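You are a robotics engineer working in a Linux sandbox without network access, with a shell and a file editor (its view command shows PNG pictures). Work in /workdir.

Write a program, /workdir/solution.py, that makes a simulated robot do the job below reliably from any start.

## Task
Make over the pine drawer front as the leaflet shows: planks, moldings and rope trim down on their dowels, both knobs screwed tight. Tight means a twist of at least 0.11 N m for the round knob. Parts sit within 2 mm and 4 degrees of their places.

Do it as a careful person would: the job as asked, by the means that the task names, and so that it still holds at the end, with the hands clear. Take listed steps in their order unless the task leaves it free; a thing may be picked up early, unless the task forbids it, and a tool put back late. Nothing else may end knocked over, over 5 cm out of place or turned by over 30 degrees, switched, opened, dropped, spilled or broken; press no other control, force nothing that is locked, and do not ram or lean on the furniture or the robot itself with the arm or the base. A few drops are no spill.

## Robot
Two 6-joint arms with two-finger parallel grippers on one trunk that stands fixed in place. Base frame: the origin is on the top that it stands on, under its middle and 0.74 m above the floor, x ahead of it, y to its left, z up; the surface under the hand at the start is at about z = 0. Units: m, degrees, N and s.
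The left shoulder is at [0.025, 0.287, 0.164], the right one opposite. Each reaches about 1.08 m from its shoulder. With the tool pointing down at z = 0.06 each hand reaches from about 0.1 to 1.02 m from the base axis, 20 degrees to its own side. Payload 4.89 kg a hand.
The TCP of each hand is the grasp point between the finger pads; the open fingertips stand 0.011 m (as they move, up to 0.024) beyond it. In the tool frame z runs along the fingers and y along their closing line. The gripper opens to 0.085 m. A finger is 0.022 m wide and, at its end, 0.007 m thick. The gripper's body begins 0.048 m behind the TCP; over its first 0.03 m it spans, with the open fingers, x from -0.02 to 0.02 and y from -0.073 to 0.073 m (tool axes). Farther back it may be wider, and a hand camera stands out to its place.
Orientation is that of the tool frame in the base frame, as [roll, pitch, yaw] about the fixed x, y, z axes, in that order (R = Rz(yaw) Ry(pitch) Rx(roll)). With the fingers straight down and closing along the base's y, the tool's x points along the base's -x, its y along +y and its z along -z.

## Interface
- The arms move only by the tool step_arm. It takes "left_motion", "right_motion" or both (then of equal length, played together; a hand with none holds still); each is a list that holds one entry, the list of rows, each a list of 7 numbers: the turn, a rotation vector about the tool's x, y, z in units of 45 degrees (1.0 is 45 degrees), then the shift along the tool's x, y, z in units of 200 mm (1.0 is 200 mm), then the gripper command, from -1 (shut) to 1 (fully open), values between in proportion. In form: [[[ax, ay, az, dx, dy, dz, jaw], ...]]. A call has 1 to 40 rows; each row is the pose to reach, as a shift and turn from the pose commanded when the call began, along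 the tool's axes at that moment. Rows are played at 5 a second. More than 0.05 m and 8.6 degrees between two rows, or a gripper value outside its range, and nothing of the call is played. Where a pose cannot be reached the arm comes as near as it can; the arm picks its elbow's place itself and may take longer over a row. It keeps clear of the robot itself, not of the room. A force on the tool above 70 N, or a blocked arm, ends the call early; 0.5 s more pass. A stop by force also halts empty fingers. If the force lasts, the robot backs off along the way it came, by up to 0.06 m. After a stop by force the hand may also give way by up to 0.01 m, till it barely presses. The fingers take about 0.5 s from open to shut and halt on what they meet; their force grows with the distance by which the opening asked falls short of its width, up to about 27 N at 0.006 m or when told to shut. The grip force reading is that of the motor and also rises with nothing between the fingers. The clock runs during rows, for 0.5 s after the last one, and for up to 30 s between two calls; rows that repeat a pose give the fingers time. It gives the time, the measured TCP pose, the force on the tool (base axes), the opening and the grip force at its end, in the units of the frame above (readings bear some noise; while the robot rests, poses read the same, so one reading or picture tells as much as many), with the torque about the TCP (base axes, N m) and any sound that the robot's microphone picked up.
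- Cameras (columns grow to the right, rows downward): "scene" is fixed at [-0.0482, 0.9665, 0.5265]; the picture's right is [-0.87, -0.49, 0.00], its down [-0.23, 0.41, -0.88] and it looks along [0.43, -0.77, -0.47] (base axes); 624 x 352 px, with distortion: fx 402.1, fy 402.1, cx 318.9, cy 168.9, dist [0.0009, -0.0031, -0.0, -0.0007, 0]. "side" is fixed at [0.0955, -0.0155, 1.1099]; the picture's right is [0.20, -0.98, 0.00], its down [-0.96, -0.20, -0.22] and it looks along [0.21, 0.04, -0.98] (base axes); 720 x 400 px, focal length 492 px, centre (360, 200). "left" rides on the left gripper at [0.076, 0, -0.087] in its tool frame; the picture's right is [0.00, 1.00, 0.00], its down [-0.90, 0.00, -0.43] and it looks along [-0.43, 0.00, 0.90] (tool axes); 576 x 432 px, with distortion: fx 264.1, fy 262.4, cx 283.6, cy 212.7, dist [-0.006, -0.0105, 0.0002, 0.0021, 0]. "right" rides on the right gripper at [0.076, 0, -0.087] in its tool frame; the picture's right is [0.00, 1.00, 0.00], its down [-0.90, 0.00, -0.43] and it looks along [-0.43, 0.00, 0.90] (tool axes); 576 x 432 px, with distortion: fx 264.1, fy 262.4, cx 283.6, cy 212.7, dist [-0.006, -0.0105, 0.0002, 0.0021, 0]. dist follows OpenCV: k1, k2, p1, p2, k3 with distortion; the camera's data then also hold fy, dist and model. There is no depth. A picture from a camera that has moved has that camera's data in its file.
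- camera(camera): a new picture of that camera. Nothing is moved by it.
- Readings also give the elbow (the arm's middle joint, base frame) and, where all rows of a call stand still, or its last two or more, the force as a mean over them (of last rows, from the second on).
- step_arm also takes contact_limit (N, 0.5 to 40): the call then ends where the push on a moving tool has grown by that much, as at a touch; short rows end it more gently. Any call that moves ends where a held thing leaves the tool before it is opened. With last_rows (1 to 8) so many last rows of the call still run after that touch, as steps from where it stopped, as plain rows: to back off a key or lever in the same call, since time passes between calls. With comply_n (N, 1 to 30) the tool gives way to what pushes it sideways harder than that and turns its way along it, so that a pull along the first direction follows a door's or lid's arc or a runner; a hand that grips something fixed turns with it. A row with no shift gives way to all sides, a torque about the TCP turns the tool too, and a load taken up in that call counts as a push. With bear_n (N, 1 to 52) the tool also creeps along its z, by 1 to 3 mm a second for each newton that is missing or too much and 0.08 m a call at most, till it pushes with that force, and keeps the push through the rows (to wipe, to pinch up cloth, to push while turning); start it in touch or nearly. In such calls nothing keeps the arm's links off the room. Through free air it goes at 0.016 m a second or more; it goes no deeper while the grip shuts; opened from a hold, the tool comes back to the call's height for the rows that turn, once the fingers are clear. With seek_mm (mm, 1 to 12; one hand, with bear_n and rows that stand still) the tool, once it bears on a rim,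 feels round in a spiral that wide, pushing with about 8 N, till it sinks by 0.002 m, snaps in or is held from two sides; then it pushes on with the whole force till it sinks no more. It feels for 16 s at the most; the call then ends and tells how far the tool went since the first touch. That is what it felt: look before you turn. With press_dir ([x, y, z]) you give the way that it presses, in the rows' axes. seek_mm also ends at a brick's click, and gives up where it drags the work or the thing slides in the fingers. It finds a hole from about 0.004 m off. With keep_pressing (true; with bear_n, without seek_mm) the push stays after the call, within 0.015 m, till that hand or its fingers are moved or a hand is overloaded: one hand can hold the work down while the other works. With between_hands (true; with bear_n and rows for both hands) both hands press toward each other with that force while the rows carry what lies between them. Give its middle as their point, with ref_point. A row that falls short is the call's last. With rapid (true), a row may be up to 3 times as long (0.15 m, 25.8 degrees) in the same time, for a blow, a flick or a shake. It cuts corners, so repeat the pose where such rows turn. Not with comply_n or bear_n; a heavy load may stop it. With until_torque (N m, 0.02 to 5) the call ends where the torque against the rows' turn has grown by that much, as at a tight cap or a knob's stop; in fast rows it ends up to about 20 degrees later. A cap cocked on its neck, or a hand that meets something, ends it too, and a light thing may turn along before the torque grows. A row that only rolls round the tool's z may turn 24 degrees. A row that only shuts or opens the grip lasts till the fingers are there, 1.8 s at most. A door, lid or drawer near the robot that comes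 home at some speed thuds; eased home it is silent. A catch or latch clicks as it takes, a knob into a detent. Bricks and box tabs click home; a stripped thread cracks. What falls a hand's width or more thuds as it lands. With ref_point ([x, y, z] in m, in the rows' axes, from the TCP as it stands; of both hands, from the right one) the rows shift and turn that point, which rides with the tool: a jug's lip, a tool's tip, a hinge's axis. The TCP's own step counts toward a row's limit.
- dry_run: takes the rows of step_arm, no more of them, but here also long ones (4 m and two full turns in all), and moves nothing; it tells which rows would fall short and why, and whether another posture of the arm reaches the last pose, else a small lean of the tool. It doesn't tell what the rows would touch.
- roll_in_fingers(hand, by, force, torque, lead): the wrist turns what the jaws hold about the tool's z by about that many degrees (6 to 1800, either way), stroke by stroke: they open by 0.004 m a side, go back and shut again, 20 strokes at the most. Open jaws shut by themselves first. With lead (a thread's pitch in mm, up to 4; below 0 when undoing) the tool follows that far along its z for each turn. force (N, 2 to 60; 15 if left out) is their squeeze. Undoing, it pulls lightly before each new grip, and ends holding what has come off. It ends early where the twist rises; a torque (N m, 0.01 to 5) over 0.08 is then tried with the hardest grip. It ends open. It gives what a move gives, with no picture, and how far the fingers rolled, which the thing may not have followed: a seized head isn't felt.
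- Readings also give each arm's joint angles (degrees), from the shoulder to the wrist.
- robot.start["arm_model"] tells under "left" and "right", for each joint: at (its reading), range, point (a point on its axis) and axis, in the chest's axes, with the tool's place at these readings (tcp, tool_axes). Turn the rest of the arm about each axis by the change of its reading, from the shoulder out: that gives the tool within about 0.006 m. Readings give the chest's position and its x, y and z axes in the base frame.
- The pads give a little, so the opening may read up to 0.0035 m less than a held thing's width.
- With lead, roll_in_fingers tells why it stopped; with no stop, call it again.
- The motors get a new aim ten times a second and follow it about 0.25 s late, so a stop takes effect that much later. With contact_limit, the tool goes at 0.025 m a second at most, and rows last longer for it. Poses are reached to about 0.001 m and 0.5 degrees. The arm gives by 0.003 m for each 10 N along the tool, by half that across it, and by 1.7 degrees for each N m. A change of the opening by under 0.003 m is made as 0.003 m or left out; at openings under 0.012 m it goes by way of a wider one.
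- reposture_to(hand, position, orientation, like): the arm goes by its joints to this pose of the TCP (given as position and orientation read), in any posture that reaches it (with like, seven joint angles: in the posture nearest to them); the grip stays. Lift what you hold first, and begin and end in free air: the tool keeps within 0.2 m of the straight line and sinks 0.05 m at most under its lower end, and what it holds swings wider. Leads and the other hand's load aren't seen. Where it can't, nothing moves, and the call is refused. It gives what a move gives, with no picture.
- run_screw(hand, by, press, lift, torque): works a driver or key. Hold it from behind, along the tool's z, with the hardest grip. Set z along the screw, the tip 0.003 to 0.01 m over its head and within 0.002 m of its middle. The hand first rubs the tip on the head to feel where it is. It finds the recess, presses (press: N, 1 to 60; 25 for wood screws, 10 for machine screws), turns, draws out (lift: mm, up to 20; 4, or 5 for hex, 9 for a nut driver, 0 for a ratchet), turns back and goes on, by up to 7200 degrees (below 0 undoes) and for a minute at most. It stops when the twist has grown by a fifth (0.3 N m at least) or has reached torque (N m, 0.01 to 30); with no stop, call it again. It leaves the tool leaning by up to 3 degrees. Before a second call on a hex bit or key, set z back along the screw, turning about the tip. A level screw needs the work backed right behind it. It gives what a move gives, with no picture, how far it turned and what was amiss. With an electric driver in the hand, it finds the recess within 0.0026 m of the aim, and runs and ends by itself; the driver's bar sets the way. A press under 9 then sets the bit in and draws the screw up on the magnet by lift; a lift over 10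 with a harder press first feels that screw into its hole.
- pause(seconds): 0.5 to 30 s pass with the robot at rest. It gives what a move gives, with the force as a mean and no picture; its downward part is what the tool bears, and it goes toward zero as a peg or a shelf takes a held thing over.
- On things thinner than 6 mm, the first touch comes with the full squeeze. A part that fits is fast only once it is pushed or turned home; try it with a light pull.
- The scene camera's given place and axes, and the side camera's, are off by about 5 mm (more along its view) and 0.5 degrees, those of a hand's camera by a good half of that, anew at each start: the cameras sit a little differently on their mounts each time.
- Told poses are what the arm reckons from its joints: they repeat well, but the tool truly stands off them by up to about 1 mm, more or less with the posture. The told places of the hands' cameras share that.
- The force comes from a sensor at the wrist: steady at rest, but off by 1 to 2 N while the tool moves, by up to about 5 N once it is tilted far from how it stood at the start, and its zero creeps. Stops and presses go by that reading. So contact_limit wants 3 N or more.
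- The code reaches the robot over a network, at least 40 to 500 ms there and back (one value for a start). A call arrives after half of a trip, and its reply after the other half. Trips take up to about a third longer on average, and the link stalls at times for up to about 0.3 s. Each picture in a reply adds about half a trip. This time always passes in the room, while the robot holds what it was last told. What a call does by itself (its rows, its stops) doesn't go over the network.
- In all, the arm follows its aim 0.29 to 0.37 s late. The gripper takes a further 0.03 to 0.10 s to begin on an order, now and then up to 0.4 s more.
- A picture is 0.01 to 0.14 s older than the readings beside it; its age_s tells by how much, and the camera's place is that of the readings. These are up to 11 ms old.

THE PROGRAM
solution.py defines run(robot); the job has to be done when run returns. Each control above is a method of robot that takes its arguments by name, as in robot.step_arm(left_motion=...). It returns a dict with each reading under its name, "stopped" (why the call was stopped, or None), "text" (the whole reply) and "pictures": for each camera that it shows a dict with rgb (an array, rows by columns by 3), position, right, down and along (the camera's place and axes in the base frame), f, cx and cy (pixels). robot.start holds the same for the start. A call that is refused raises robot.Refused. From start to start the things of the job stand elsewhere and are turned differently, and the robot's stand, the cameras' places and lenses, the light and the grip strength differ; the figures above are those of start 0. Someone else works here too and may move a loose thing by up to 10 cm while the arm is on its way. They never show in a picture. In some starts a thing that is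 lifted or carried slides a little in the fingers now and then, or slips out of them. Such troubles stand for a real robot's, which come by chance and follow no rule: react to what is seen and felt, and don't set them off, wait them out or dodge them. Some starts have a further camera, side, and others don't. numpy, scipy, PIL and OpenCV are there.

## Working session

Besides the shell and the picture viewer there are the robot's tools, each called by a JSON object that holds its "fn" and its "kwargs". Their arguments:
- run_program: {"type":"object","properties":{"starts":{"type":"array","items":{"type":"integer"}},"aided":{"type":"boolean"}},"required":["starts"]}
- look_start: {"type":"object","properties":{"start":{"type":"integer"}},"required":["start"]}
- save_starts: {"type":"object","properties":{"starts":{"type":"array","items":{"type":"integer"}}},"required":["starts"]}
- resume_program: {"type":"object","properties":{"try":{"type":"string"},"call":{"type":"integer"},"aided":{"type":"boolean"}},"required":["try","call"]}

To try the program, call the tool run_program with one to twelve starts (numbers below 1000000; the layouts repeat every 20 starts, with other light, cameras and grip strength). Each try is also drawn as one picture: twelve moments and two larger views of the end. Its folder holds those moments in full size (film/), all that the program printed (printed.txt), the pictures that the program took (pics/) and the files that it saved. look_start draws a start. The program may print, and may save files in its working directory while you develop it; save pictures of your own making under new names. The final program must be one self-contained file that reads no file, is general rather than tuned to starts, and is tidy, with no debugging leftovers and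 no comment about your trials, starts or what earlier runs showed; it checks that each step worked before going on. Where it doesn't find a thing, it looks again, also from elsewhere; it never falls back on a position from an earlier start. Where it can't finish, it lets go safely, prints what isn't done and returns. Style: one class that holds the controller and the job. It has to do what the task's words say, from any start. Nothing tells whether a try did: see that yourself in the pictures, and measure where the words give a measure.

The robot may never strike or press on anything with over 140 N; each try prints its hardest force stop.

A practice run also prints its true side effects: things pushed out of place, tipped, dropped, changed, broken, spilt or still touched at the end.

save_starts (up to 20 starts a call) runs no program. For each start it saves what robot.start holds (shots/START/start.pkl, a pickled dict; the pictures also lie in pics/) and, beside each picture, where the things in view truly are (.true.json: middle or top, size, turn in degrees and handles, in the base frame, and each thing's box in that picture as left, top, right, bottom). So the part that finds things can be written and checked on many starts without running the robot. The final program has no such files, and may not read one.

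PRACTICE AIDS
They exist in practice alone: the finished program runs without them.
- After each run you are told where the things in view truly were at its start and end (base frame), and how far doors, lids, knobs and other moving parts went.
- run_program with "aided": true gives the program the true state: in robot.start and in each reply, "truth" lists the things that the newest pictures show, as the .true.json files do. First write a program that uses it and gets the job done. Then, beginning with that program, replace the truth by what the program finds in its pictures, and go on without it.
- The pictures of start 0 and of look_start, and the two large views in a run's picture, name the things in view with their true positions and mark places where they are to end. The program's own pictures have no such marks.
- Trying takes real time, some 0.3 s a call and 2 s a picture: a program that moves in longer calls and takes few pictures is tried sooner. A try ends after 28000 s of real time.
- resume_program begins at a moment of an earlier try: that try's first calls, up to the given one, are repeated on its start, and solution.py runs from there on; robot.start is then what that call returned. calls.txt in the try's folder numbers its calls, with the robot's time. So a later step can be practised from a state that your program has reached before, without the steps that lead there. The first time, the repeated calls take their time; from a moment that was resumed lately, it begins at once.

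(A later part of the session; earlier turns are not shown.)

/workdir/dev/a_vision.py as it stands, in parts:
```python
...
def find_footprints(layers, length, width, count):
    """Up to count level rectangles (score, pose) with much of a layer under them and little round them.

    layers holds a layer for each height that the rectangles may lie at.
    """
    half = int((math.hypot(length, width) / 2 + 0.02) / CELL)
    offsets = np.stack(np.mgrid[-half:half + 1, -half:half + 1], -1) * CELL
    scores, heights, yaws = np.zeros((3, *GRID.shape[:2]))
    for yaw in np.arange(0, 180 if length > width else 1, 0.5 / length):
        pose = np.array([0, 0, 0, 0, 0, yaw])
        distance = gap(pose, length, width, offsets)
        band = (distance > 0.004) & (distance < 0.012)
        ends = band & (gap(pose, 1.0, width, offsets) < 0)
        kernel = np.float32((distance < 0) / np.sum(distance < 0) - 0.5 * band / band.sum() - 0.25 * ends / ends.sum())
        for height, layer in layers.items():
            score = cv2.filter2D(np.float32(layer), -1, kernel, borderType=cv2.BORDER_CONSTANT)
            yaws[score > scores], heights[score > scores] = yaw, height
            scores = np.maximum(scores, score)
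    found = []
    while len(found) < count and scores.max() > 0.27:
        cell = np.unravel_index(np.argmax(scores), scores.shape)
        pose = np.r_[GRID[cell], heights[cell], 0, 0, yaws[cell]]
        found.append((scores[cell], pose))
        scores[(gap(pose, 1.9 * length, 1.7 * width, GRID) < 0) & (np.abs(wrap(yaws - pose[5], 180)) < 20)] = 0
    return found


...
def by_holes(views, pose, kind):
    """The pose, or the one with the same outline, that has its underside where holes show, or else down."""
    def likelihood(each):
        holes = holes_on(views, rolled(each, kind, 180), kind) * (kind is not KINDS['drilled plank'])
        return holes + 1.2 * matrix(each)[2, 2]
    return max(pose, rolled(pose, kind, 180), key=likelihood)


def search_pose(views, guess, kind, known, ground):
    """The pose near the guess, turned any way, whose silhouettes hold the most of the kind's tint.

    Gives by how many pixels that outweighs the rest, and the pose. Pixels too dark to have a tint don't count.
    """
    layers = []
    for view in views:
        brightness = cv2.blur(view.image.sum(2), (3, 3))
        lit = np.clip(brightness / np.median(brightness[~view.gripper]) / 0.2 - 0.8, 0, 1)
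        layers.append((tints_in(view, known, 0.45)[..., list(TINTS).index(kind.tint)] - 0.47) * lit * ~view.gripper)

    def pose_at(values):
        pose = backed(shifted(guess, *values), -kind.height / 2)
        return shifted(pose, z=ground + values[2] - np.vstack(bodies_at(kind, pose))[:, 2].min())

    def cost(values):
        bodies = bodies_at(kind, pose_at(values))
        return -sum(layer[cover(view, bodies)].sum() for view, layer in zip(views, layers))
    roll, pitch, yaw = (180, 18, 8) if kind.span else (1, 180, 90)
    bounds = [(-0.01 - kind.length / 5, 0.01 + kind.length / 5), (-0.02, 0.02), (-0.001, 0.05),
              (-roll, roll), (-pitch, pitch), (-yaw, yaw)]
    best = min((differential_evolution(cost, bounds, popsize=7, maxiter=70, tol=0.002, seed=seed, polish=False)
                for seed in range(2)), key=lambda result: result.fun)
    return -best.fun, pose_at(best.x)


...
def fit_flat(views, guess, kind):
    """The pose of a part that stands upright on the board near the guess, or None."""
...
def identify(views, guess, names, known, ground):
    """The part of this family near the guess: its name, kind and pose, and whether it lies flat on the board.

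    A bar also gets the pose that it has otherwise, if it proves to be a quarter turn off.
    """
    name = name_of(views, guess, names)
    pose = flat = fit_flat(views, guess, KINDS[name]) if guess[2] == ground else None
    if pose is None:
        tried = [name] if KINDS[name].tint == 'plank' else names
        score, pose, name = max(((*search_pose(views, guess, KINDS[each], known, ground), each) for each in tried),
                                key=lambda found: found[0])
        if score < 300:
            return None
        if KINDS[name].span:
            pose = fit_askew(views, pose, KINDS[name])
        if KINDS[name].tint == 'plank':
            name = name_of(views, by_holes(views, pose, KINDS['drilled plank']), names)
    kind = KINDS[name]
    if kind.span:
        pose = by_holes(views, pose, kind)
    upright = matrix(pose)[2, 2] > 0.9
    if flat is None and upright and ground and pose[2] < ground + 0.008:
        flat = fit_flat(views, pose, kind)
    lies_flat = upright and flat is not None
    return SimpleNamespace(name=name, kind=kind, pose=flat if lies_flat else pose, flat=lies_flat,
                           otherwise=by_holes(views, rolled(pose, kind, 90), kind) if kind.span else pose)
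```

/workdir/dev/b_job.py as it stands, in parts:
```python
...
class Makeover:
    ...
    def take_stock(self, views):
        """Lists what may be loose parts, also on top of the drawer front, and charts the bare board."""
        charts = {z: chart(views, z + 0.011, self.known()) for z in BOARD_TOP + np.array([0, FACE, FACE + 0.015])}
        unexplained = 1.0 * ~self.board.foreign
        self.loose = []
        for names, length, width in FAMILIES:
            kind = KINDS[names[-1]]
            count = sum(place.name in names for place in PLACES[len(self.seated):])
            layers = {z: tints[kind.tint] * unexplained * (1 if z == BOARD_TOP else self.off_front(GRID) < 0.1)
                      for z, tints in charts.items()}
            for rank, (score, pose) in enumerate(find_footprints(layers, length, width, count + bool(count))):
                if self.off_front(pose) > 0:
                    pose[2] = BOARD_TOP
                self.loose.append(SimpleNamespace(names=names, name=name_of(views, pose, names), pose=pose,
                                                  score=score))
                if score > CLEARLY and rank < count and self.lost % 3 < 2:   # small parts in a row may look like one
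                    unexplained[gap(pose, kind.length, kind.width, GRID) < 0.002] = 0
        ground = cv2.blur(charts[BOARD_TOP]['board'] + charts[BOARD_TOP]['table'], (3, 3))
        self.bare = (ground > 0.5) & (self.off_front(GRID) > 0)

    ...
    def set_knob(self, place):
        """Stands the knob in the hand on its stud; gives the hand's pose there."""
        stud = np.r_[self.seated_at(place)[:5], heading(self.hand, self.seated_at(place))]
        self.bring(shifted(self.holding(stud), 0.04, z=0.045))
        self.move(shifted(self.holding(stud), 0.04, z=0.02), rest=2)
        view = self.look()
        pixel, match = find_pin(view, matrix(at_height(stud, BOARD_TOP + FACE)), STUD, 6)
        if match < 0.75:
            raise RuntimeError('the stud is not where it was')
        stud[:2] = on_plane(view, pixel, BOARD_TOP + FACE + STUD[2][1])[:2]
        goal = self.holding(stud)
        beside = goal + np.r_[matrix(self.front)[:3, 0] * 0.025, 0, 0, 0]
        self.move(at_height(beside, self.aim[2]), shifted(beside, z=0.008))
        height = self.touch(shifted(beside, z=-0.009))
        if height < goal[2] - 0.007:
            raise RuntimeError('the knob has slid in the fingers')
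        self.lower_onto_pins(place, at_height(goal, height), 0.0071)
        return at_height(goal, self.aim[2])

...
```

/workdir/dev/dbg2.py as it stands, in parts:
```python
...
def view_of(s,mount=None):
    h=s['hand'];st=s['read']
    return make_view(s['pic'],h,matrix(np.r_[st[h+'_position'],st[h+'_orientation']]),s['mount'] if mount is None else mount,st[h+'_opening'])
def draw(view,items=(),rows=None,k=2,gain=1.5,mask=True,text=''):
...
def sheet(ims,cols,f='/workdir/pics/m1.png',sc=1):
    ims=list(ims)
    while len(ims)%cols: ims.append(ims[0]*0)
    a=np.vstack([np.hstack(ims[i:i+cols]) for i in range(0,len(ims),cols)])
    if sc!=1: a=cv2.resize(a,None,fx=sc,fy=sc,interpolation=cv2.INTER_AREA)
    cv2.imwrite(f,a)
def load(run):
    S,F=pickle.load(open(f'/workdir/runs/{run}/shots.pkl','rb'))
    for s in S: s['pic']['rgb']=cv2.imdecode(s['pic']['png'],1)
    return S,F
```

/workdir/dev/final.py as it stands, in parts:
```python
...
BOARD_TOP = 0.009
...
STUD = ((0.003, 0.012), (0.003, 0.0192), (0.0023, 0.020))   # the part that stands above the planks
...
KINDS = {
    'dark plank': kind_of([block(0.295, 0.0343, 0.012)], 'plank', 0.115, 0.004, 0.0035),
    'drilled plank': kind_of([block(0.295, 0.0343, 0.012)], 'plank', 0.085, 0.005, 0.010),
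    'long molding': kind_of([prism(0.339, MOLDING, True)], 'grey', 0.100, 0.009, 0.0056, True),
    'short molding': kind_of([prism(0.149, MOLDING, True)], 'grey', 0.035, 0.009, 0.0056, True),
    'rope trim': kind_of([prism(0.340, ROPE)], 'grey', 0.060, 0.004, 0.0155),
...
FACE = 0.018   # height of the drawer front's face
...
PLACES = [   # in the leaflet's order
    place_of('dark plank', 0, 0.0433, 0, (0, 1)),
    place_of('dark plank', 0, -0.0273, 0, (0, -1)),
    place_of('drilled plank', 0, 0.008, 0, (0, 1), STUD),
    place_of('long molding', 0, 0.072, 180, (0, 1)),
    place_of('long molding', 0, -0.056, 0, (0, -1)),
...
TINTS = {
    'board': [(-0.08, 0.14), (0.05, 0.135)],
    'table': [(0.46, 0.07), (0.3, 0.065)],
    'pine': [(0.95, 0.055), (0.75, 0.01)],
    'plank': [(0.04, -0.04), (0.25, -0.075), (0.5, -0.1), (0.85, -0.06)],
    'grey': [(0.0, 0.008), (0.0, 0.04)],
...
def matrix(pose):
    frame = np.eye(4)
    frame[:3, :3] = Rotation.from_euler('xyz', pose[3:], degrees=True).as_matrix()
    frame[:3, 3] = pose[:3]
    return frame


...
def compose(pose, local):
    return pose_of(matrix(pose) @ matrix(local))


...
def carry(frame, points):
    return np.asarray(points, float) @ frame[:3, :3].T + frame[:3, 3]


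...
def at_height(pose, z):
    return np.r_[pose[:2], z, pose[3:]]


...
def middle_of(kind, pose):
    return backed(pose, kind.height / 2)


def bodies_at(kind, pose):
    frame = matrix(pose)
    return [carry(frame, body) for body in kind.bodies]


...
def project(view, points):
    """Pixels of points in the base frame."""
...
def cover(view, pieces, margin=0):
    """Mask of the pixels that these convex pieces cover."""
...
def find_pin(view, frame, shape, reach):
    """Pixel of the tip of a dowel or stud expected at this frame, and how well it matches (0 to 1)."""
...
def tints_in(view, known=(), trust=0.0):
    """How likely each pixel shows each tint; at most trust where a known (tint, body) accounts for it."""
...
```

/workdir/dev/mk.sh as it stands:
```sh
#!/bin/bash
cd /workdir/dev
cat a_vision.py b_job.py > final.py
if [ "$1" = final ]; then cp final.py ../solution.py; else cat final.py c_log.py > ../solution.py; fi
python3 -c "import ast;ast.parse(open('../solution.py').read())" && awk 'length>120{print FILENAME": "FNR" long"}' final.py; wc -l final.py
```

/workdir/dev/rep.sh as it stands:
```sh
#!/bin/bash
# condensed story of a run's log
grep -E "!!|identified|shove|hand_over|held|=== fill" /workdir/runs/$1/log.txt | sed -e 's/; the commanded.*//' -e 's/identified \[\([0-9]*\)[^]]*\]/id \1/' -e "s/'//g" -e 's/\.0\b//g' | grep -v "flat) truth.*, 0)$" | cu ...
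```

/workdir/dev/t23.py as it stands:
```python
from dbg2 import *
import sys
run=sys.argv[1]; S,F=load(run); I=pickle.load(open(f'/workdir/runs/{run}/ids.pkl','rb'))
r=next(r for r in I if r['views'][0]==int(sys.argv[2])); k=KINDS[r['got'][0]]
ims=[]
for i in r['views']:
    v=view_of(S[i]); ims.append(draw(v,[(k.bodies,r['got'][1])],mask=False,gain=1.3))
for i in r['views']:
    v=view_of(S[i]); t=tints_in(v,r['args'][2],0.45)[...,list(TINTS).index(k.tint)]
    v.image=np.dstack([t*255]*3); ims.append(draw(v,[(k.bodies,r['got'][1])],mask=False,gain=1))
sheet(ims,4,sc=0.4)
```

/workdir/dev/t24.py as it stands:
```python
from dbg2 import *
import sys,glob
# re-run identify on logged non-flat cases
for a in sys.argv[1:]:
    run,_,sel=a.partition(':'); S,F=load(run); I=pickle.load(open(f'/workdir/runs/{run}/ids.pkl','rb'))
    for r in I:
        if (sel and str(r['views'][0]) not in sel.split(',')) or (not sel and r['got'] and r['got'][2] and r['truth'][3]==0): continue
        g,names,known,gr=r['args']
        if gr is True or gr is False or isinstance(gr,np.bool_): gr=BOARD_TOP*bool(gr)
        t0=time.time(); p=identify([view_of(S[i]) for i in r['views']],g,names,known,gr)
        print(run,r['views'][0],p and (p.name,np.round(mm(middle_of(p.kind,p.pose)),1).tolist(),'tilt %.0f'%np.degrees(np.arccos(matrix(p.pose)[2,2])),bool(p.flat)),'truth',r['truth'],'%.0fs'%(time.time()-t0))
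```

{"fn": "run_program", "kwargs": {"starts": [43,45,49,50,56], "aided": true}}

```text
start 43: the program ran to its end; ended at 3496 s after 1478 calls; force stops 0; side effects: none; picture: runs/025_start43/film.png
truly, at the start (base frame, m): pine drawer front middle [0.31, 0.02, 0.028], turned -91.0 degrees; long molding middle [0.44, 0.018, 0.018], turned -91.0 degrees; long molding middle [0.507, -0.061, 0.018], turned 94.0 degrees; short molding middle [0.301, -0.2, 0.018], turned 179.0 degrees; short molding middle [0.3, -0.255, 0.018], turned -1.0 degrees; drilled plank middle [0.367, 0.314, 0.015], turned -1.0 degrees; dark plank middle [0.366, 0.247, 0.015], turned -1.0 degrees; dark plank middle [0.368, 0.381, 0.015], turned -1.0 degrees; rope trim middle [0.369, -0.326, 0.017], turned -1.0 degrees; round knob middle [0.436, -0.202, 0.026], turned -91.0 degrees; round knob middle [0.432, -0.28, 0.026], turned -20.0 degrees; drawer front leaflet middle [0.682, 0.01, 0.133], turned -90.0 degrees; drawer front work board middle [0.375, 0.019, 0.005], turned -91.0 degrees
truly, at the end (base frame, m): pine drawer front middle [0.305, 0.015, 0.028], turned -92.0 degrees; long molding middle [0.377, 0.013, 0.036], turned 88.0 degrees; long molding middle [0.249, 0.017, 0.036], turned -92.0 degrees; short molding middle [0.317, 0.174, 0.036], turned 179.0 degrees; short molding middle [0.308, -0.144, 0.036], turned -2.0 degrees; drilled plank middle [0.312, 0.015, 0.033], turned -92.0 degrees; dark plank middle [0.348, 0.014, 0.033], turned -92.0 degrees; dark plank middle [0.278, 0.016, 0.033], turned -92.0 degrees; rope trim middle [0.229, 0.017, 0.035], turned 88.0 degrees; round knob middle [0.315, 0.1, 0.056], turned -86.0 degrees;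 round knob middle [0.31, -0.07, 0.056], turned 44.0 degrees
dark plank: test drop: the held thing left the tool
dark plank: the dark plank has moved
dark plank: test drop: the held thing left the tool
dark plank: the dark plank lay askew and is laid flat first
long molding: test drop: the held thing left the tool
long molding: the long molding lay askew and is laid flat first
short molding: test drop: the held thing left the tool
short molding: the short molding lay askew and is laid flat first
short molding: test drop: the held thing left the tool
short molding: the short molding lay askew and is laid flat first
rope trim: test drop: the held thing left the tool
rope trim: the rope trim lay askew and is laid flat first
rope trim: the rope trim lay askew and is laid flat first
knob: test drop: the held thing left the tool
knob: no knob is found
knob: no knob is found
knob: no knob is found
knob: no knob is found
knob: no knob is found
knob: no knob is found
knob: no knob is found
knob: no knob is found
knob: the knob lay askew and is laid flat first
knob: test drop: the held thing left the tool
knob: the knob lay askew and is laid flat first
The drawer front is made over.

start 45: the program ran to its end; ended at 2814 s after 1331 calls; force stops 0; side effects: none; picture: runs/025_start45/film.png
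truly, at the start (base frame, m): pine drawer front middle [0.304, 0.072, 0.028], turned -89.0 degrees; long molding middle [0.434, 0.076, 0.018], turned -89.0 degrees; long molding middle [0.488, 0.077, 0.018], turned 91.0 degrees; short molding middle [0.304, -0.148, 0.018], turned -179.0 degrees; short molding middle [0.306, -0.203, 0.018], turned 1.0 degrees; drilled plank middle [0.349, 0.369, 0.015], turned 1.0 degrees; dark plank middle [0.351, 0.302, 0.015], turned 1.0 degrees; dark plank middle [0.347, 0.499, 0.015], turned 160.0 degrees; rope trim middle [0.377, -0.271, 0.017], turned 1.0 degrees; round knob middle [0.439, -0.144, 0.026], turned -89.0 degrees; round knob middle [0.441, -0.206, 0.026], turned -89.0 degrees; drawer front leaflet middle [0.682, 0.076, 0.133], turned -90.0 degrees; drawer front work board middle [0.368, 0.074, 0.005], turned -89.0 degrees
truly, at the end (base frame, m): pine drawer front middle [0.299, 0.072, 0.028], turned -88.0 degrees; long molding middle [0.243, 0.07, 0.036], turned -88.0 degrees; long molding middle [0.372, 0.075, 0.036], turned 92.0 degrees; short molding middle [0.302, 0.231, 0.036], turned -178.0 degrees; short molding middle [0.312, -0.087, 0.036], turned 2.0 degrees; drilled plank middle [0.308, 0.073, 0.033], turned -88.0 degrees; dark plank middle [0.343, 0.073, 0.033], turned 92.0 degrees; dark plank middle [0.272, 0.071, 0.033], turned 92.0 degrees; rope trim middle [0.224, 0.07, 0.035], turned 92.0 degrees; round knob middle [0.305, 0.157, 0.056], turned -45.0 degrees; round knob middle [0.31, -0.012, 0.056], turned -139.0 degrees
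dark plank: test drop: the held thing left the tool
dark plank: the dark plank lay askew and is laid flat first
dark plank: test drop: the held thing left the tool
drilled plank: test drop: the held thing left the tool
drilled plank: the drilled plank lay askew and is laid flat first
long molding: test drop: the held thing left the tool
long molding: the long molding lay askew and is laid flat first
long molding: test drop: the held thing left the tool
long molding: the long molding lay askew and is laid flat first
short molding: test drop: the held thing left the tool
short molding: the short molding lay askew and is laid flat first
rope trim: test drop: the held thing left the tool
knob: the stud is not where it was
knob: test drop: the held thing left the tool
knob: the knob lay askew and is laid flat first
knob: the knob lay askew and is laid flat first
knob: test drop: the held thing left the tool
The drawer front is made over.

start 49: the program ran to its end; ended at 2040 s after 1014 calls; force stops 0; side effects: none; picture: runs/025_start49/film.png
truly, at the start (base frame, m): pine drawer front middle [0.293, 0.072, 0.028], turned -91.0 degrees; long molding middle [0.424, 0.07, 0.018], turned -91.0 degrees; long molding middle [0.478, 0.07, 0.018], turned 89.0 degrees; short molding middle [0.286, -0.148, 0.018], turned 179.0 degrees; short molding middle [0.285, -0.203, 0.018], turned -1.0 degrees; drilled plank middle [0.35, 0.366, 0.015], turned -1.0 degrees; dark plank middle [0.349, 0.299, 0.015], turned -1.0 degrees; dark plank middle [0.35, 0.433, 0.015], turned -1.0 degrees; rope trim middle [0.374, -0.263, 0.017], turned 178.0 degrees; round knob middle [0.421, -0.15, 0.026], turned -91.0 degrees; round knob middle [0.42, -0.212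, 0.026], turned -91.0 degrees; drawer front leaflet middle [0.668, 0.064, 0.133], turned -88.0 degrees; drawer front work board middle [0.358, 0.071, 0.005], turned -91.0 degrees
truly, at the end (base frame, m): pine drawer front middle [0.289, 0.069, 0.028], turned -91.0 degrees; long molding middle [0.233, 0.07, 0.036], turned -91.0 degrees; long molding middle [0.361, 0.067, 0.036], turned 88.0 degrees; short molding middle [0.301, 0.227, 0.036], turned 178.0 degrees; short molding middle [0.293, -0.09, 0.036], turned -1.0 degrees; drilled plank middle [0.297, 0.068, 0.033], turned 89.0 degrees; dark plank middle [0.332, 0.068, 0.033], turned -92.0 degrees; dark plank middle [0.262, 0.07, 0.033], turned -91.0 degrees; rope trim middle [0.213, 0.071, 0.035], turned -91.0 degrees; round knob middle [0.299, 0.153, 0.056], turned -129.0 degrees; round knob middle [0.295, -0.017, 0.056], turned 58.0 degrees
dark plank: stopped in row 4 (left hand): the held thing left the tool; the commanded pose is now the measured one
drilled plank: test drop: the held thing left the tool
drilled plank: stopped in row 5 (right hand): the held thing left the tool; the commanded pose is now the measured one
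drilled plank: the drilled plank is not gripped well
drilled plank: the drilled plank lay askew and is laid flat first
long molding: stopped in row 1 (right hand): the held thing left the tool; the commanded pose is now the measured one
long molding: test drop: the held thing left the tool
long molding: the long molding lay askew and is laid flat first
short molding: test drop: the held thing left the tool
knob: test drop: the held thing left the tool
knob: the knob lay askew and is laid flat first
The drawer front is made over.

start 50: the program ran to its end; ended at 2397 s after 1112 calls; force stops 0; side effects: none; picture: runs/025_start50/film.png
truly, at the start (base frame, m): pine drawer front middle [0.272, 0.076, 0.028], turned -90.0 degrees; long molding middle [0.403, 0.076, 0.018], turned -90.0 degrees; long molding middle [0.456, 0.076, 0.018], turned 90.0 degrees; short molding middle [0.267, -0.144, 0.018], turned -180.0 degrees; short molding middle [0.267, -0.199, 0.018], turned 0.0 degrees; drilled plank middle [0.325, 0.371, 0.015], turned 0.0 degrees; dark plank middle [0.325, 0.304, 0.015], turned 0.0 degrees; dark plank middle [0.325, 0.438, 0.015], turned 0.0 degrees; rope trim middle [0.337, -0.269, 0.017], turned 0.0 degrees; round knob middle [0.402, -0.144, 0.026], turned -90.0 degrees; round knob middle [0.417, -0.202, 0.026], turned 129.0 degrees; drawer front leaflet middle [0.633, 0.101, 0.133], turned -90.0 degrees; drawer front work board middle [0.337, 0.076, 0.005], turned -90.0 degrees
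truly, at the end (base frame, m): pine drawer front middle [0.269, 0.074, 0.028], turned -90.0 degrees; long molding middle [0.342, 0.074, 0.036], turned 90.0 degrees; long molding middle [0.213, 0.075, 0.036], turned -91.0 degrees; short molding middle [0.278, 0.233, 0.036], turned 180.0 degrees; short molding middle [0.276, -0.085, 0.036], turned 0.0 degrees; drilled plank middle [0.277, 0.074, 0.033], turned -90.0 degrees; dark plank middle [0.242, 0.074, 0.033], turned 90.0 degrees; dark plank middle [0.313, 0.074, 0.033], turned -90.0 degrees; rope trim middle [0.194, 0.074, 0.035], turned 90.0 degrees; round knob middle [0.278, 0.159, 0.056], turned 10.0 degrees; round knob middle [0.277, -0.011, 0.056], turned -178.0 degrees
dark plank: test drop: the held thing left the tool
dark plank: the dark plank lay askew and is laid flat first
dark plank: test drop: the held thing left the tool
dark plank: the dark plank lay askew and is laid flat first
long molding: test drop: the held thing left the tool
long molding: the long molding lay askew and is laid flat first
short molding: test drop: the held thing left the tool
short molding: the short molding lay askew and is laid flat first
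short molding: test drop: the held thing left the tool
short molding: the short molding lay askew and is laid flat first
rope trim: test drop: the held thing left the tool
knob: test drop: the held thing left the tool
knob: the knob lay askew and is laid flat first
The drawer front is made over.

start 56: the program ran to its end; ended at 2359 s after 1042 calls; force stops 0; side effects: none; picture: runs/025_start56/film.png
truly, at the start (base frame, m): pine drawer front middle [0.277, 0.025, 0.028], turned -90.0 degrees; long molding middle [0.407, 0.024, 0.018], turned -90.0 degrees; long molding middle [0.461, 0.024, 0.018], turned 90.0 degrees; short molding middle [0.271, -0.195, 0.018], turned 180.0 degrees; short molding middle [0.27, -0.25, 0.018], turned 0.0 degrees; drilled plank middle [0.331, 0.32, 0.015], turned 0.0 degrees; dark plank middle [0.331, 0.253, 0.015], turned 0.0 degrees; dark plank middle [0.327, 0.458, 0.015], turned 10.0 degrees; rope trim middle [0.34, -0.32, 0.017], turned 0.0 degrees; round knob middle [0.406, -0.196, 0.026], turned -90.0 degrees; round knob middle [0.405, -0.258, 0.026], turned -90.0 degrees; drawer front leaflet middle [0.632, 0.026, 0.133], turned -90.0 degrees; drawer front work board middle [0.342, 0.025, 0.005], turned -90.0 degrees
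truly, at the end (base frame, m): pine drawer front middle [0.273, 0.022, 0.028], turned -91.0 degrees; long molding middle [0.346, 0.022, 0.036], turned 89.0 degrees; long molding middle [0.217, 0.023, 0.036], turned -91.0 degrees; short molding middle [0.28, -0.137, 0.036], turned 0.0 degrees; short molding middle [0.283, 0.181, 0.036], turned 179.0 degrees; drilled plank middle [0.281, 0.022, 0.033], turned -91.0 degrees; dark plank middle [0.246, 0.023, 0.033], turned 89.0 degrees; dark plank middle [0.316, 0.022, 0.033], turned -91.0 degrees; rope trim middle [0.198, 0.023, 0.035], turned 90.0 degrees; round knob middle [0.281, -0.063, 0.056], turned -96.0 degrees; round knob middle [0.282, 0.107, 0.056], turned -112.0 degrees
dark plank: test drop: the held thing left the tool
dark plank: the dark plank lay askew and is laid flat first
dark plank: test drop: the held thing left the tool
dark plank: the dark plank lay askew and is laid flat first
long molding: test drop: the held thing left the tool
long molding: the rope trim is not gripped well
long molding: the long molding lay askew and is laid flat first
long molding: the long molding lay askew and is laid flat first
long molding: the long molding lay askew and is laid flat first
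knob: test drop: the held thing left the tool
knob: the knob lay askew and is laid flat first
The drawer front is made over.
```

```bash
cd /workdir/dev && L=../runs/025_start43/log.txt; n=$(grep -n "set_knob test drop" $L | head -1 | cut -d: -f1); tail -n +$n $L | grep -E "stock|identified|search|!!|=== fill|held" | head -48 | cut -c1-200 | sed 's/\.0\b//g'; echo; grep -B8 "stud is not" ../runs/025_start45/log.txt | cut -c1-200 | head -12; grep -o "=== fill.*" ../runs/025_start45/log.txt | tail -8 | head -3
```

```text
[2153]   !! set_knob test drop: the held thing left the tool
[2161] === fill knob call 1019 shot 316
[2192]   stock knob [436, -202, 9, 0, 0, 0] 0.79
[2192]   stock knob [434, -178, 9, 0, 0, 0] 0.30
[2192]   stock knob [432, -226, 9, 0, 0, 0] 0.29
[2225]   identified [324, 325, 326, 327, 328, 329] ('knob', [436.3, -202, 26.5, 0, 0, 0], 'flat') truth ('round knob', [0.436, -0.202, 0.026], -91, 0)
[2237]   held [0, 0, -43, 0, -0, 0] 0.0355
[2472] === fill knob call 1092 shot 333
[2490]   search -3153 [418.3, -164.5, 25.6, 0.6, 84, 0.9]
[2490]   identified [333, 334, 335, 336, 337, 338] None truth ('short molding', [0.315, -0.142, 0.036], 0, 0)
[2511]   search -3122 [417.5, -225.7, 25.2, -0.5, 83.7, -1.2]
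[2511]   identified [339, 340, 341, 342, 343, 344] None truth ('short molding', [0.315, -0.142, 0.036], 0, 0)
[2511]   !! find no knob is found
[2522] === fill knob call 1117 shot 345
[2557]   !! find no knob is found
[2572] === fill knob call 1139 shot 355
[2603]   !! find no knob is found
[2619] === fill knob call 1157 shot 363
[2654]   !! find no knob is found
[2669] === fill knob call 1179 shot 373
[2700]   !! find no knob is found
[2715] === fill knob call 1197 shot 381
[2750]   !! find no knob is found
[2765] === fill knob call 1219 shot 391
[2796]   !! find no knob is found
[2811] === fill knob call 1237 shot 399
[2846]   !! find no knob is found
[2863] === fill knob call 1259 shot 409
[2894]   stock knob [368, -52, 9, 0, 0, 0] 0.28
[2923]   search 1723 [377.2, -55.3, 62.6, 0.1, -0.4, -66.9]
[2923]   identified [417, 418, 419, 420, 421, 422] ('knob', [377.2, -55.3, 62.6, 0.1, -0.4, -66.9], 'ASKEW') truth ('round knob', [0.378, -0.056, 0.061], -38, 0)
[2946]   held [0.3, 0, -42.6, 0, -0, 0] 0.036
[2965] === fill knob call 1304 shot 423
[3000]   stock knob [418, -56, 9, 0, 0, 0] 0.73
[3034]   identified [433, 434, 435, 436, 437, 438] ('knob', [418.8, -55.2, 26.5, 0, 0, 0], 'flat') truth ('round knob', [0.419, -0.056, 0.026], -38, 0)
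[3045]   held [0.1, 0, -43.1, 0, 0, 0] 0.036
[3053]   !! set_knob test drop: the held thing left the tool
[3060] === fill knob call 1349 shot 440
[3092]   stock knob [352, -44, 42, 0, 0, 0] 0.72
[3125]   search 2830 [355.8, -46.1, 55.9, -0.4, -0.8, -39.1]
[3125]   identified [448, 449, 450, 451, 452, 453] ('knob', [355.8, -46.1, 55.9, -0.4, -0.8, -39.1], 'ASKEW') truth ('round knob', [0.354, -0.046, 0.056], 8, 0)
[3146]   held [0.2, 0, -42.9, 0, -0.3, 0] 0.0355
[3165] === fill knob call 1395 shot 454
[3200]   stock knob [416, -44, 9, 0, 0, 0] 0.74
[3235]   identified [464, 465, 466, 467, 468, 469] ('knob', [415.8, -45.5, 26.5, 0, 0, 0], 'flat') truth ('round knob', [0.416, -0.046, 0.026], 9, 0)
[3253]   held [0.7, 0, -42.8, 0, -0, 0] 0.036

[1837]   fit [293, 294, 295, 296, 297, 298] chg [3.3, -4.1, 0.0, 0.0, 0.0, 0.0] doubt [0.0, 0.1, 0.0] share 1.00 ends 1.00 pins 0 bias -0.21
[1837]   identified [293, 294, 295, 296, 297, 298] ('knob', [439.3, -144.1, 26.5, 0.0, 0.0, 0.0], 'flat') truth ('round knob', [0.439, -0.144, 0.026], -89.0, 0)
[1837] > pick knob  call 982
[1843]   touch above end 0.4 free [439.6, -144.6, 50.7, 0.1, 0.2, -59.7] off [0.3, -0.5] [0.3, 0.1, 0.6] 0.0484
[1850] > check_unmoved knob call 989
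[1850]   fit [299] chg [-0.2, -0.2, 0.0, 0.0, 0.0, 0.0] doubt [0.1, 0.1, 0.0] share 1.00 ends 1.00 pins 0 bias -0.23
[1852]   held [-0.3, 0.0, -42.9, 0.0, 0.0, 0.0] 0.036
[1856] > set_knob knob call 993
[1864]   !! set_knob the stud is not where it was
=== fill rope trim call 912 shot 275
=== fill knob call 970 shot 293
=== fill knob call 1003 shot 301
```

```bash
cd /workdir/dev && grep -B9 "not gripped" ../runs/025_start49/log.txt | cut -c1-220| sed 's/\.0\b//g'; echo; ./rep.sh 025_start56 210 | sed -n '/long molding/,/short molding call/p' | head -30
```

```text
[479]   search 18822 [388.4, 177.8, 24.9, 47.8, 0, 89.5]
[479]   fit [88, 89, 90, 91, 92, 93] chg [0, -0.2, -0.1, -5.3, -0.1, -0.1] doubt [0, 0, 0] share 0.99 ends 0.99 pins 0 bias 0.52
[479]   fit [88, 89, 90, 91, 92, 93] chg [0.3, -0.4, -1.8, -12.8, -1.4, -0.9] doubt [0.1, 0, 0.1] share 0.67 ends 0.28 pins 0 bias -1.43
[479]   identified [88, 89, 90, 91, 92, 93] ('drilled plank', [388.6, 177.8, 24.8, 42.6, -0, 89.4], 'ASKEW') truth ('drilled plank', [0.389, 0.178, 0.025], -91, 43)
[479] > pick drilled plank  call 278
[488]   touch above end 23.2 stopped [388.8, 178, 56.4, 0.1, -0.2, 89.6] off [0.2, 0.2] [-1.2, 0.2, 1.2] 0.0396
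[494] > check_unmoved drilled plank call 285
[496]   held [-0.3, -6, -31.6, 90, 0, 180] 0
[496] > let_go call 286
[498]   !! pick the drilled plank is not gripped well

[744] === fill long molding call 382 shot 119
[785]   held [0.2, 0, -33.1, 0, 0, -0] 0.0216
[832] === fill long molding call 429 shot 129
[868]   held [0.1, 0, -32.9, 0, 0, 180] 0.0216
[874]   !! set_bar test drop: the held thing left the tool
[881] === fill long molding call 458 shot 137
[945]   id 147 (rope trim, [251.8, -252.5, 25.8, 6.9, 1.8, 178.7], ASKEW) truth (short molding, [0.27, -0.25, 0.018], 0, 0)
[974]   held [-0.2, 0, -25.1, 0, -0, -180] 0
[977]   !! pick the rope trim is not gripped well
[981] === fill long molding call 503 shot 153
[1042]   id 161 (rope trim, [340, -321.7, 15.8, -89.4, -0.5, 179.6], ASKEW) truth (rope trim, [0.34, -0.32, 0.017], 0, 0)
[1069]   held [-142.5, 0, -27.1, 0, 0, -180] 0.0137
[1088] === fill long molding call 548 shot 167
[1153]   id 177 (rope trim, [251.3, -192.1, 27, 3.6, 3.2, 178.9], ASKEW) truth (short molding, [0.271, -0.195, 0.018], 180, 0)
[1181]   held [0, 8, -17.5, 90, 0, 0] 0.0216
[1203] === fill long molding call 599 shot 183
[1262]   id 191 (long molding, [344.9, 23, 53.2, 75.8, 1.5, 94.4], ASKEW) truth (long molding, [0.343, 0.023, 0.053], 94, 0)
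[1290]   held [-0.5, 0, -25.6, 0, -0, -180] 0.0216
[1309] === fill long molding call 645 shot 197
[1387]   held [-0.2, 0, -32.8, -0, -0, 180] 0.0216
[1433] === fill short molding call 710 shot 217
```

```bash
cd /workdir/dev && cat > t30.py <<'E'
from dbg2 import *
import glob,re,sys
ims=[]
for f in sorted(glob.glob('/workdir/runs/02[345]*/log.txt')):
    run=f.split('/')[3]; S,F=load(run); out=[]
    for m in re.finditer(r'> set_knob knob call (\d+)',open(f).read()):
        c=int(m[1]); s=next((s for s in S if c<s['call']<=c+6),None)
        if not s or s['read'][s['hand']+'_opening']>0.05: continue
        v=view_of(s); stud=compose(s['front'],PLACES[s['seated']].pose); fr=matrix(at_height(stud,BOARD_TOP+FACE))
        px,match=find_pin(v,fr,STUD,6); e=project(v,carry(fr,[0,0,0.02])); out.append('%.2f(%.1f,%.1f)'%(match,*(px-e)))
        if match<0.85:
            x,y=e.round().astype(int); im=np.clip(v.image[y-30:y+30,x-30:x+30]*1.4,0,255).astype(np.uint8)[...,::-1]
            im=cv2.resize(im,None,fx=5,fy=5,interpolation=cv2.INTER_CUBIC); cv2.circle(im,tuple(((px-[x-30,y-30]+.5)*5).astype(int).tolist()),2,(0,0,255),-1); cv2.putText(im,run[4:]+' %.2f'%match,(3,15),0,.5,(0,255,255)); ims.append(im)
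    print(run,*out)
sheet(ims[:8],4)
E
python3 t30.py
```

```text
023_start12 0.84(-0.5,0.5) 0.87(0.6,0.2)
023_start13 0.95(-0.2,1.3) 0.93(-0.9,0.8)
023_start18
024_start40 0.95(-0.2,-1.5) 0.95(-0.1,-0.2)
024_start42 0.90(-0.5,-0.5) 0.82(0.2,-0.4)
024_start54 0.85(0.1,-0.8) 0.91(0.6,-1.2)
024_start55 0.90(0.0,0.1) 0.93(0.6,0.3)
024_start58 0.89(0.1,-2.2) 0.92(0.1,-1.8)
024_start59 0.77(0.6,-0.4) 0.89(0.4,-0.6)
025_start43 0.88(-0.2,0.5) 0.96(0.2,0.6)
025_start45 0.75(0.6,-1.0) 0.85(-0.5,0.2) 0.91(0.2,0.2)
025_start49 0.79(0.6,-0.9) 0.89(-0.2,0.5)
025_start50 0.86(0.9,-0.2) 0.97(0.2,-0.4)
025_start56 0.95(-1.1,-0.2) 0.96(-1.4,-1.1)
```

View /workdir/pics/m1.png

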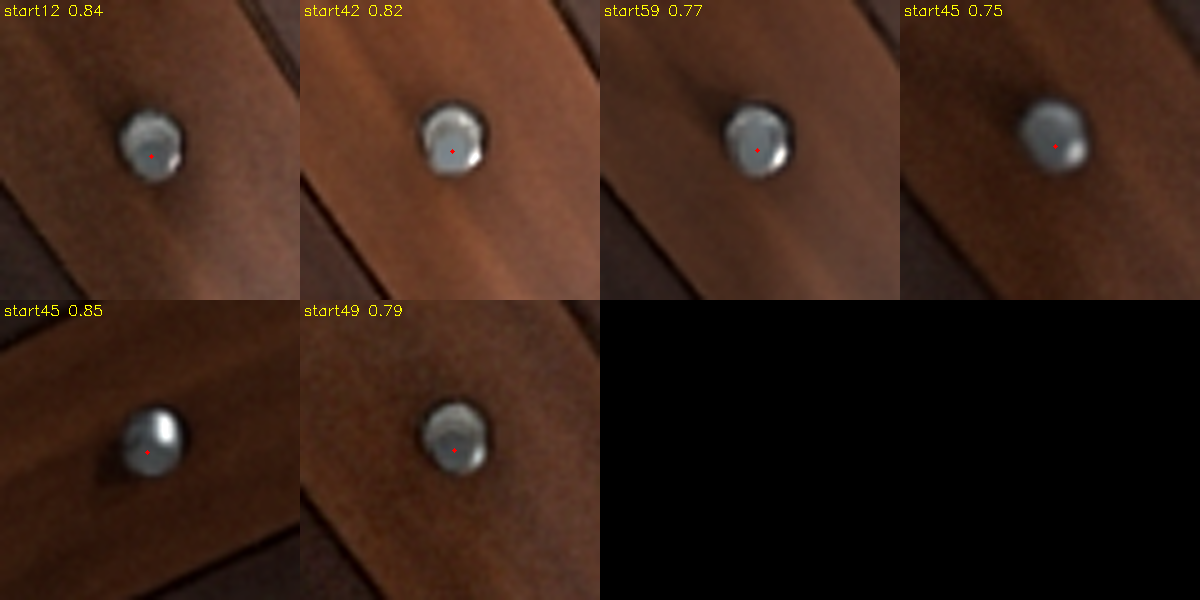

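```bash
cd /workdir/dev && cat > t31.py <<'E'
from dbg2 import *
import glob
rows=[]
for f in sorted(glob.glob('/workdir/runs/02[0-5]*/ids.pkl')):
    run=f.split('/')[3]; I=pickle.load(open(f,'rb'))
    if not any(r['got'] and not r['got'][2] for r in I): continue
    S,F=load(run)
    for r in I:
        if not r['got'] or r['got'][2] or len(r['views'])<6: continue
        k=KINDS[r['got'][0]]; pose=r['got'][1]; known=r['args'][2]; hit=miss=0
        for i in r['views']:
            v=view_of(S[i]); b=cv2.blur(v.image.sum(2),(3,3)); lit=np.clip(b/np.median(b[~v.gripper])/0.2-0.8,0,1)
            L=((tints_in(v,known,0.45)[...,list(TINTS).index(k.tint)]-0.47)*lit*~v.gripper)[cover(v,bodies_at(k,pose))]
            hit+=L[L>0].sum(); miss-=L[L<-0.03].sum()
        t=r['truth']; d=math.dist(t[1][:2],middle_of(k,pose)[:2])
        rows.append((miss/hit,run[1:],r['views'][0],r['got'][0],int(hit),t[0],round(d*1000),t[3]))
rows.sort(reverse=True)
for r in rows[:22]: print('%.2f'%r[0],*r[1:])
print(len(rows),'rest bad:',[r for r in rows[22:] if r[6]>10]); print(sorted(r[4] for r in rows)[:8])
E
python3 t31.py; grep -B6 "identified \[161" ../runs/025_start56/log.txt | cut -c1-200; grep "stock" ../runs/025_start56/log.txt | grep -E "^\[(9[01].|10[01].)\]" | sed 's/\.0\b//g'
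```

```text
0.92 25_start56 177 rope trim 6047 short molding 20 0
0.77 25_start56 147 rope trim 9160 short molding 18 0
0.49 25_start49 72 drilled plank 13060 drilled plank 1 90
0.37 25_start43 269 rope trim 7030 rope trim 20 0
0.32 25_start56 53 dark plank 15274 dark plank 0 90
0.30 21_start9 87 drilled plank 12153 dark plank 1 90
0.25 25_start49 88 drilled plank 24241 drilled plank 0 43
0.25 23_start12 139 rope trim 14095 rope trim 0 1
0.24 20_start8 121 drilled plank 16774 drilled plank 3 0
0.20 25_start43 283 rope trim 14544 rope trim 1 6
0.18 25_start50 47 dark plank 26569 dark plank 0 4
0.17 25_start49 172 long molding 15718 long molding 2 90
0.16 25_start56 191 long molding 10625 long molding 2 0
0.15 23_start18 98 short molding 14124 short molding 15 13
0.15 25_start45 189 long molding 22255 long molding 1 0
0.15 25_start56 85 dark plank 17398 dark plank 0 0
0.14 21_start11 74 drilled plank 29290 drilled plank 0 3
0.13 25_start50 79 dark plank 33965 dark plank 1 9
0.13 21_start11 122 long molding 14871 long molding 0 0
0.12 21_start9 186 long molding 18059 long molding 1 0
0.11 24_start40 29 dark plank 19661 dark plank 0 9
0.11 21_start9 299 long molding 17755 long molding 0 0
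67 rest bad: [(np.float32(0.09514859), '20_start8', 225, 'dark plank', 32156, 'dark plank', 25, 0), (np.float32(0.09008564), '20_start8', 211, 'dark plank', 32313, 'dark plank', 15, 0), (np.float32(0.08822411), '23_start13', 153, 'rope trim', 10384, 'short molding', 36, 0), (np.float32(0.08764701), '20_start8', 195, 'dark plank', 32168, 'dark plank', 22, 0), (np.float32(0.087246016), '20_start8', 271, 'dark plank', 32023, 'dark plank', 27, 0), (np.float32(0.08696544), '20_start8', 165, 'dark plank', 32111, 'dark plank', 29, 0), (np.float32(0.08645269), '20_start8', 255, 'dark plank', 32084, 'dark plank', 21, 0), (np.float32(0.085279115), '20_start8', 135, 'dark plank', 32339, 'dark plank', 20, 0), (np.float32(0.083358906), '20_start8', 151, 'dark plank', 32172, 'dark plank', 26, 0), (np.float32(0.08191254), '20_start8', 241, 'dark plank', 31855, 'dark plank', 25, 0), (np.float32(0.07844893), '23_start13', 97, 'short molding', 16953, 'short molding', 17, 90)]
[1447, 1503, 2022, 2990, 3041, 3050, 3445, 3603]
[1042]   fit [161, 162, 163, 164, 165, 166] chg [-4.6, 4.8, 0.0, 0.0, 0.0, 1.9] doubt [0.3, 0.1, 0.0] share 0.39 ends 0.01 pins 0 bias 0.71
[1042]   fit [161, 162, 163, 164, 165, 166] chg [8.3, -5.1, 0.0, 0.0, 0.0, 2.0] doubt [0.2, 0.1, 0.0] share 0.38 ends 0.05 pins 0 bias 0.78
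[1042]   search 13485 [341.2, -320.9, 19.7, -108.2, -0.9, 178.8]
[1042]   search 11934 [338.8, -315.7, 22.0, 122.9, -0.6, 178.8]
[1042]   fit [161, 162, 163, 164, 165, 166] chg [0.7, 0.7, -3.0, 0.4, 0.6, 0.7] doubt [0.1, 0.1, 0.1] share 0.87 ends 0.67 pins 0 bias 0.15
[1042]   fit [161, 162, 163, 164, 165, 166] chg [1.2, 0.8, -3.9, 0.6, 0.4, 0.8] doubt [0.1, 0.1, 0.1] share 0.88 ends 0.93 pins 0 bias 0.24
[1042]   identified [161, 162, 163, 164, 165, 166] ('rope trim', [340.0, -321.7, 15.8, -89.4, -0.5, 179.6], 'ASKEW') truth ('rope trim', [0.34, -0.32, 0.017], 0.0, 0)
[912]   stock rope trim [338, -320, 9, 0, 0, 0] 0.66
[912]   stock long molding [292, -252, 9, 0, 0, 178.5] 0.47
[912]   stock long molding [324, -196, 9, 0, 0, 178.5] 0.45
[912]   stock short molding [270, -250, 9, 0, 0, 0] 0.84
[912]   stock short molding [274, -196, 9, 0, 0, 0] 0.81
[912]   stock short molding [404, -224, 9, 0, 0, 90.6] 0.47
[912]   stock knob [408, -194, 9, 0, 0, 0] 0.86
[912]   stock knob [404, -258, 9, 0, 0, 0] 0.83
[912]   stock knob [334, 164, 42, 0, 0, 0] 0.41
[1009]   stock rope trim [344, -318, 9, 0, 0, 178.5] 0.61
[1009]   stock long molding [346, -302, 9, 0, 0, 170.8] 0.45
[1009]   stock long molding [318, -194, 9, 0, 0, 178.5] 0.44
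[1009]   stock short molding [266, -194, 9, 0, 0, 177.2] 0.80
[1009]   stock short molding [310, -294, 9, 0, 0, 177.2] 0.69
[1009]   stock short molding [334, 124, 42, 0, 0, 94.5] 0.50
[1009]   stock knob [404, -196, 9, 0, 0, 0] 0.84
[1009]   stock knob [406, -256, 9, 0, 0, 0] 0.82
[1009]   stock knob [334, 164, 42, 0, 0, 0] 0.51
```

```bash
cd /workdir/dev && python3 - <<'E'
a=open('a_vision.py').read(); b=open('b_job.py').read()
def sub(s,old,new):
    assert s.count(old)==1,(s.count(old),old); return s.replace(old,new)
a=sub(a,"scores.max() > 0.27:","scores.max() > 0.15:")
a=sub(a,"""    Gives by how many pixels that outweighs the rest, and the pose. Pixels too dark to have a tint don't count.
""","""    Gives by how many pixels that outweighs the rest (0 if not by far), and the pose. Pixels too dark to have a
    tint don't count.
""")
a=sub(a,"""    def cost(values):
        bodies = bodies_at(kind, pose_at(values))
        return -sum(layer[cover(view, bodies)].sum() for view, layer in zip(views, layers))
""","""    def within(values):
        bodies = bodies_at(kind, pose_at(values))
        return np.concatenate([layer[cover(view, bodies)] for view, layer in zip(views, layers)])
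""")
a=sub(a,"""    best = min((differential_evolution(cost, bounds, popsize=7, maxiter=70, tol=0.002, seed=seed, polish=False)
                for seed in range(2)), key=lambda result: result.fun)
    return -best.fun, pose_at(best.x)
""","""    best = min((differential_evolution(lambda values: -within(values).sum(), bounds, popsize=7, maxiter=70, tol=0.002,
                                       seed=seed, polish=False) for seed in range(2)), key=lambda result: result.fun)
    pixels = within(best.x)
    return -best.fun * (-pixels[pixels < -0.03].sum() < 0.6 * pixels[pixels > 0].sum()), pose_at(best.x)
""")
a=sub(a,a[a.index("    kind = KINDS[name]\n    if kind.span:\n        pose = by_holes"):a.index("    return SimpleNamespace(name=name, kind=kind, pose=flat")],"""        could_be_upright = name == 'rope trim' or abs(matrix(pose)[2, 2]) > 0.9   # a rope is alike on all sides
        if could_be_upright and ground and middle_of(KINDS[name], pose)[2] < ground + KINDS[name].height / 2 + 0.008:
            flat = fit_flat(views, middle_of(KINDS[name], pose), KINDS[name])
        pose = pose if flat is None else flat
    kind = KINDS[name]
    if kind.span:
        pose = by_holes(views, pose, kind)
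    lies_flat = flat is not None and matrix(pose)[2, 2] > 0.9
""")
a=sub(a,"pose=flat if lies_flat else pose, flat=lies_flat","pose=pose, flat=lies_flat")
b=sub(b,"""            for rank, (score, pose) in enumerate(find_footprints(layers, length, width, count + bool(count))):
""","""            spare = (1 + self.lost) * bool(count)
            for rank, (score, pose) in enumerate(find_footprints(layers, length, width, count + spare)):
""")
b=sub(b,"if match < 0.75:","if match < 0.6:")
open('a_vision.py','w').write(a); open('b_job.py','w').write(b)
E
./mk.sh; sed -n '/^def identify/,$p' a_vision.py; python3 t24.py 025_start56:147,161,177,191 025_start43:269,283,333,417 020_start8:135,165,225 023_start13:97,194,210 021_start9:221
```

```text
1332 final.py
def identify(views, guess, names, known, ground):
    """The part of this family near the guess: its name, kind and pose, and whether it lies flat on the board.

    A bar also gets the pose that it has otherwise, if it proves to be a quarter turn off.
    """
    name = name_of(views, guess, names)
    pose = flat = fit_flat(views, guess, KINDS[name]) if guess[2] == ground else None
    if pose is None:
        tried = [name] if KINDS[name].tint == 'plank' else names
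        score, pose, name = max(((*search_pose(views, guess, KINDS[each], known, ground), each) for each in tried),
                                key=lambda found: found[0])
        if score < 300:
            return None
        if KINDS[name].span:
            pose = fit_askew(views, pose, KINDS[name])
        if KINDS[name].tint == 'plank':
            name = name_of(views, by_holes(views, pose, KINDS['drilled plank']), names)
        could_be_upright = name == 'rope trim' or abs(matrix(pose)[2, 2]) > 0.9   # a rope is alike on all sides
        if could_be_upright and ground and middle_of(KINDS[name], pose)[2] < ground + KINDS[name].height / 2 + 0.008:
            flat = fit_flat(views, middle_of(KINDS[name], pose), KINDS[name])
        pose = pose if flat is None else flat
    kind = KINDS[name]
    if kind.span:
        pose = by_holes(views, pose, kind)
    lies_flat = flat is not None and matrix(pose)[2, 2] > 0.9
    return SimpleNamespace(name=name, kind=kind, pose=pose, flat=lies_flat,
                           otherwise=by_holes(views, rolled(pose, kind, 90), kind) if kind.span else pose)
025_start56 147 None truth ('short molding', [0.27, -0.25, 0.018], 0.0, 0) 14s
025_start56 161 ('rope trim', [340.3, -320.8, 17.0, 0.0, 0.0, 179.8], 'tilt 0', True) truth ('rope trim', [0.34, -0.32, 0.017], 0.0, 0) 14s
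025_start56 177 None truth ('short molding', [0.271, -0.195, 0.018], 180.0, 0) 13s
025_start56 191 ('long molding', [344.9, 23.0, 53.2, 75.8, 1.5, 94.4], 'tilt 76', False) truth ('long molding', [0.343, 0.023, 0.053], 94.0, 0) 14s
025_start43 269 ('rope trim', [268.8, -30.0, 46.2, 104.0, -0.9, -86.4], 'tilt 104', False) truth ('rope trim', [0.267, -0.05, 0.052], 94.0, 0) 15s
025_start43 283 ('rope trim', [432.4, -32.6, 30.6, 0.4, -6.3, -90.0], 'tilt 6', False) truth ('rope trim', [0.433, -0.032, 0.035], 90.0, 6) 15s
025_start43 333 None truth ('short molding', [0.315, -0.142, 0.036], 0.0, 0) 6s
025_start43 417 ('knob', [377.2, -55.3, 62.6, 0.1, -0.4, -66.9], 'tilt 0', False) truth ('round knob', [0.378, -0.056, 0.061], -38.0, 0) 7s
020_start8 135 ('dark plank', [315.2, 297.3, 25.6, -29.1, 1.5, 179.6], 'tilt 29', False) truth ('dark plank', [0.295, 0.299, 0.015], 0.0, 0) 4s
020_start8 165 ('dark plank', [323.6, 297.6, 26.9, -30.2, 1.4, 179.8], 'tilt 30', False) truth ('dark plank', [0.295, 0.299, 0.015], 0.0, 0) 4s
020_start8 225 ('dark plank', [319.6, 297.7, 26.5, 27.3, -1.3, -0.4], 'tilt 27', False) truth ('dark plank', [0.295, 0.299, 0.015], 0.0, 0) 4s
023_start13 97 ('short molding', [336.1, -240.3, 41.0, 94.5, -9.0, 35.5], 'tilt 94', False) truth ('short molding', [0.322, -0.25, 0.038], 36.0, 90) 5s
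023_start13 194 ('knob', [245.9, -10.4, 55.6, -0.1, -178.9, 47.5], 'tilt 179', False) truth ('round knob', [0.246, -0.011, 0.056], -98.0, 180) 4s
023_start13 210 ('knob', [313.4, -230.4, 25.7, 0.1, 73.1, -79.5], 'tilt 73', False) truth ('round knob', [0.314, -0.231, 0.025], 14.0, 73) 7s
021_start9 221 ('long molding', [399.0, 69.1, 17.4, -177.8, -0.0, 89.5], 'tilt 178', False) truth ('long molding', [0.399, 0.069, 0.018], 90.0, 180) 12s
```

```bash
cd /workdir/dev && grep -B7 "identified \[135" ../runs/020_start8/log.txt | cut -c1-200; python3 t23.py 020_start8 135 && python3 -c "
import cv2; a=cv2.imread('/workdir/pics/m1.png'); cv2.imwrite('/workdir/pics/m1.png',cv2.resize(a,None,fx=.75,fy=.75,interpolation=cv2.INTER_AREA))"
```

```text
[732]   stock knob [448.0, -140.0, 9.0, 0.0, 0.0, 0.0] 0.84
[732]   stock knob [454.0, -206.0, 9.0, 0.0, 0.0, 0.0] 0.76
[732]   stock knob [456.0, -164.0, 9.0, 0.0, 0.0, 0.0] 0.34
[732] > find drilled plank call 399
[750]   text 404 left hand out of reach, approached as far as the arm can: row 1 (row 1: the arm would meet the robot's body; short by 0.008 m and 0.0 degrees)
[759]   fit [135, 136, 137, 138, 139, 140] chg [0.6, -2.7, 0.0, 0.0, 0.0, 1.6] doubt [0.1, 0.0, 0.0] share 0.63 ends 0.23 pins 0 bias 0.50
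[759]   search 29580 [315.2, 297.3, 25.6, -29.1, 1.5, 179.6]
[759]   identified [135, 136, 137, 138, 139, 140] ('dark plank', [315.2, 297.3, 25.6, -29.1, 1.5, 179.6], 'ASKEW') truth ('dark plank', [0.295, 0.299, 0.015], 0.0, 0)
```

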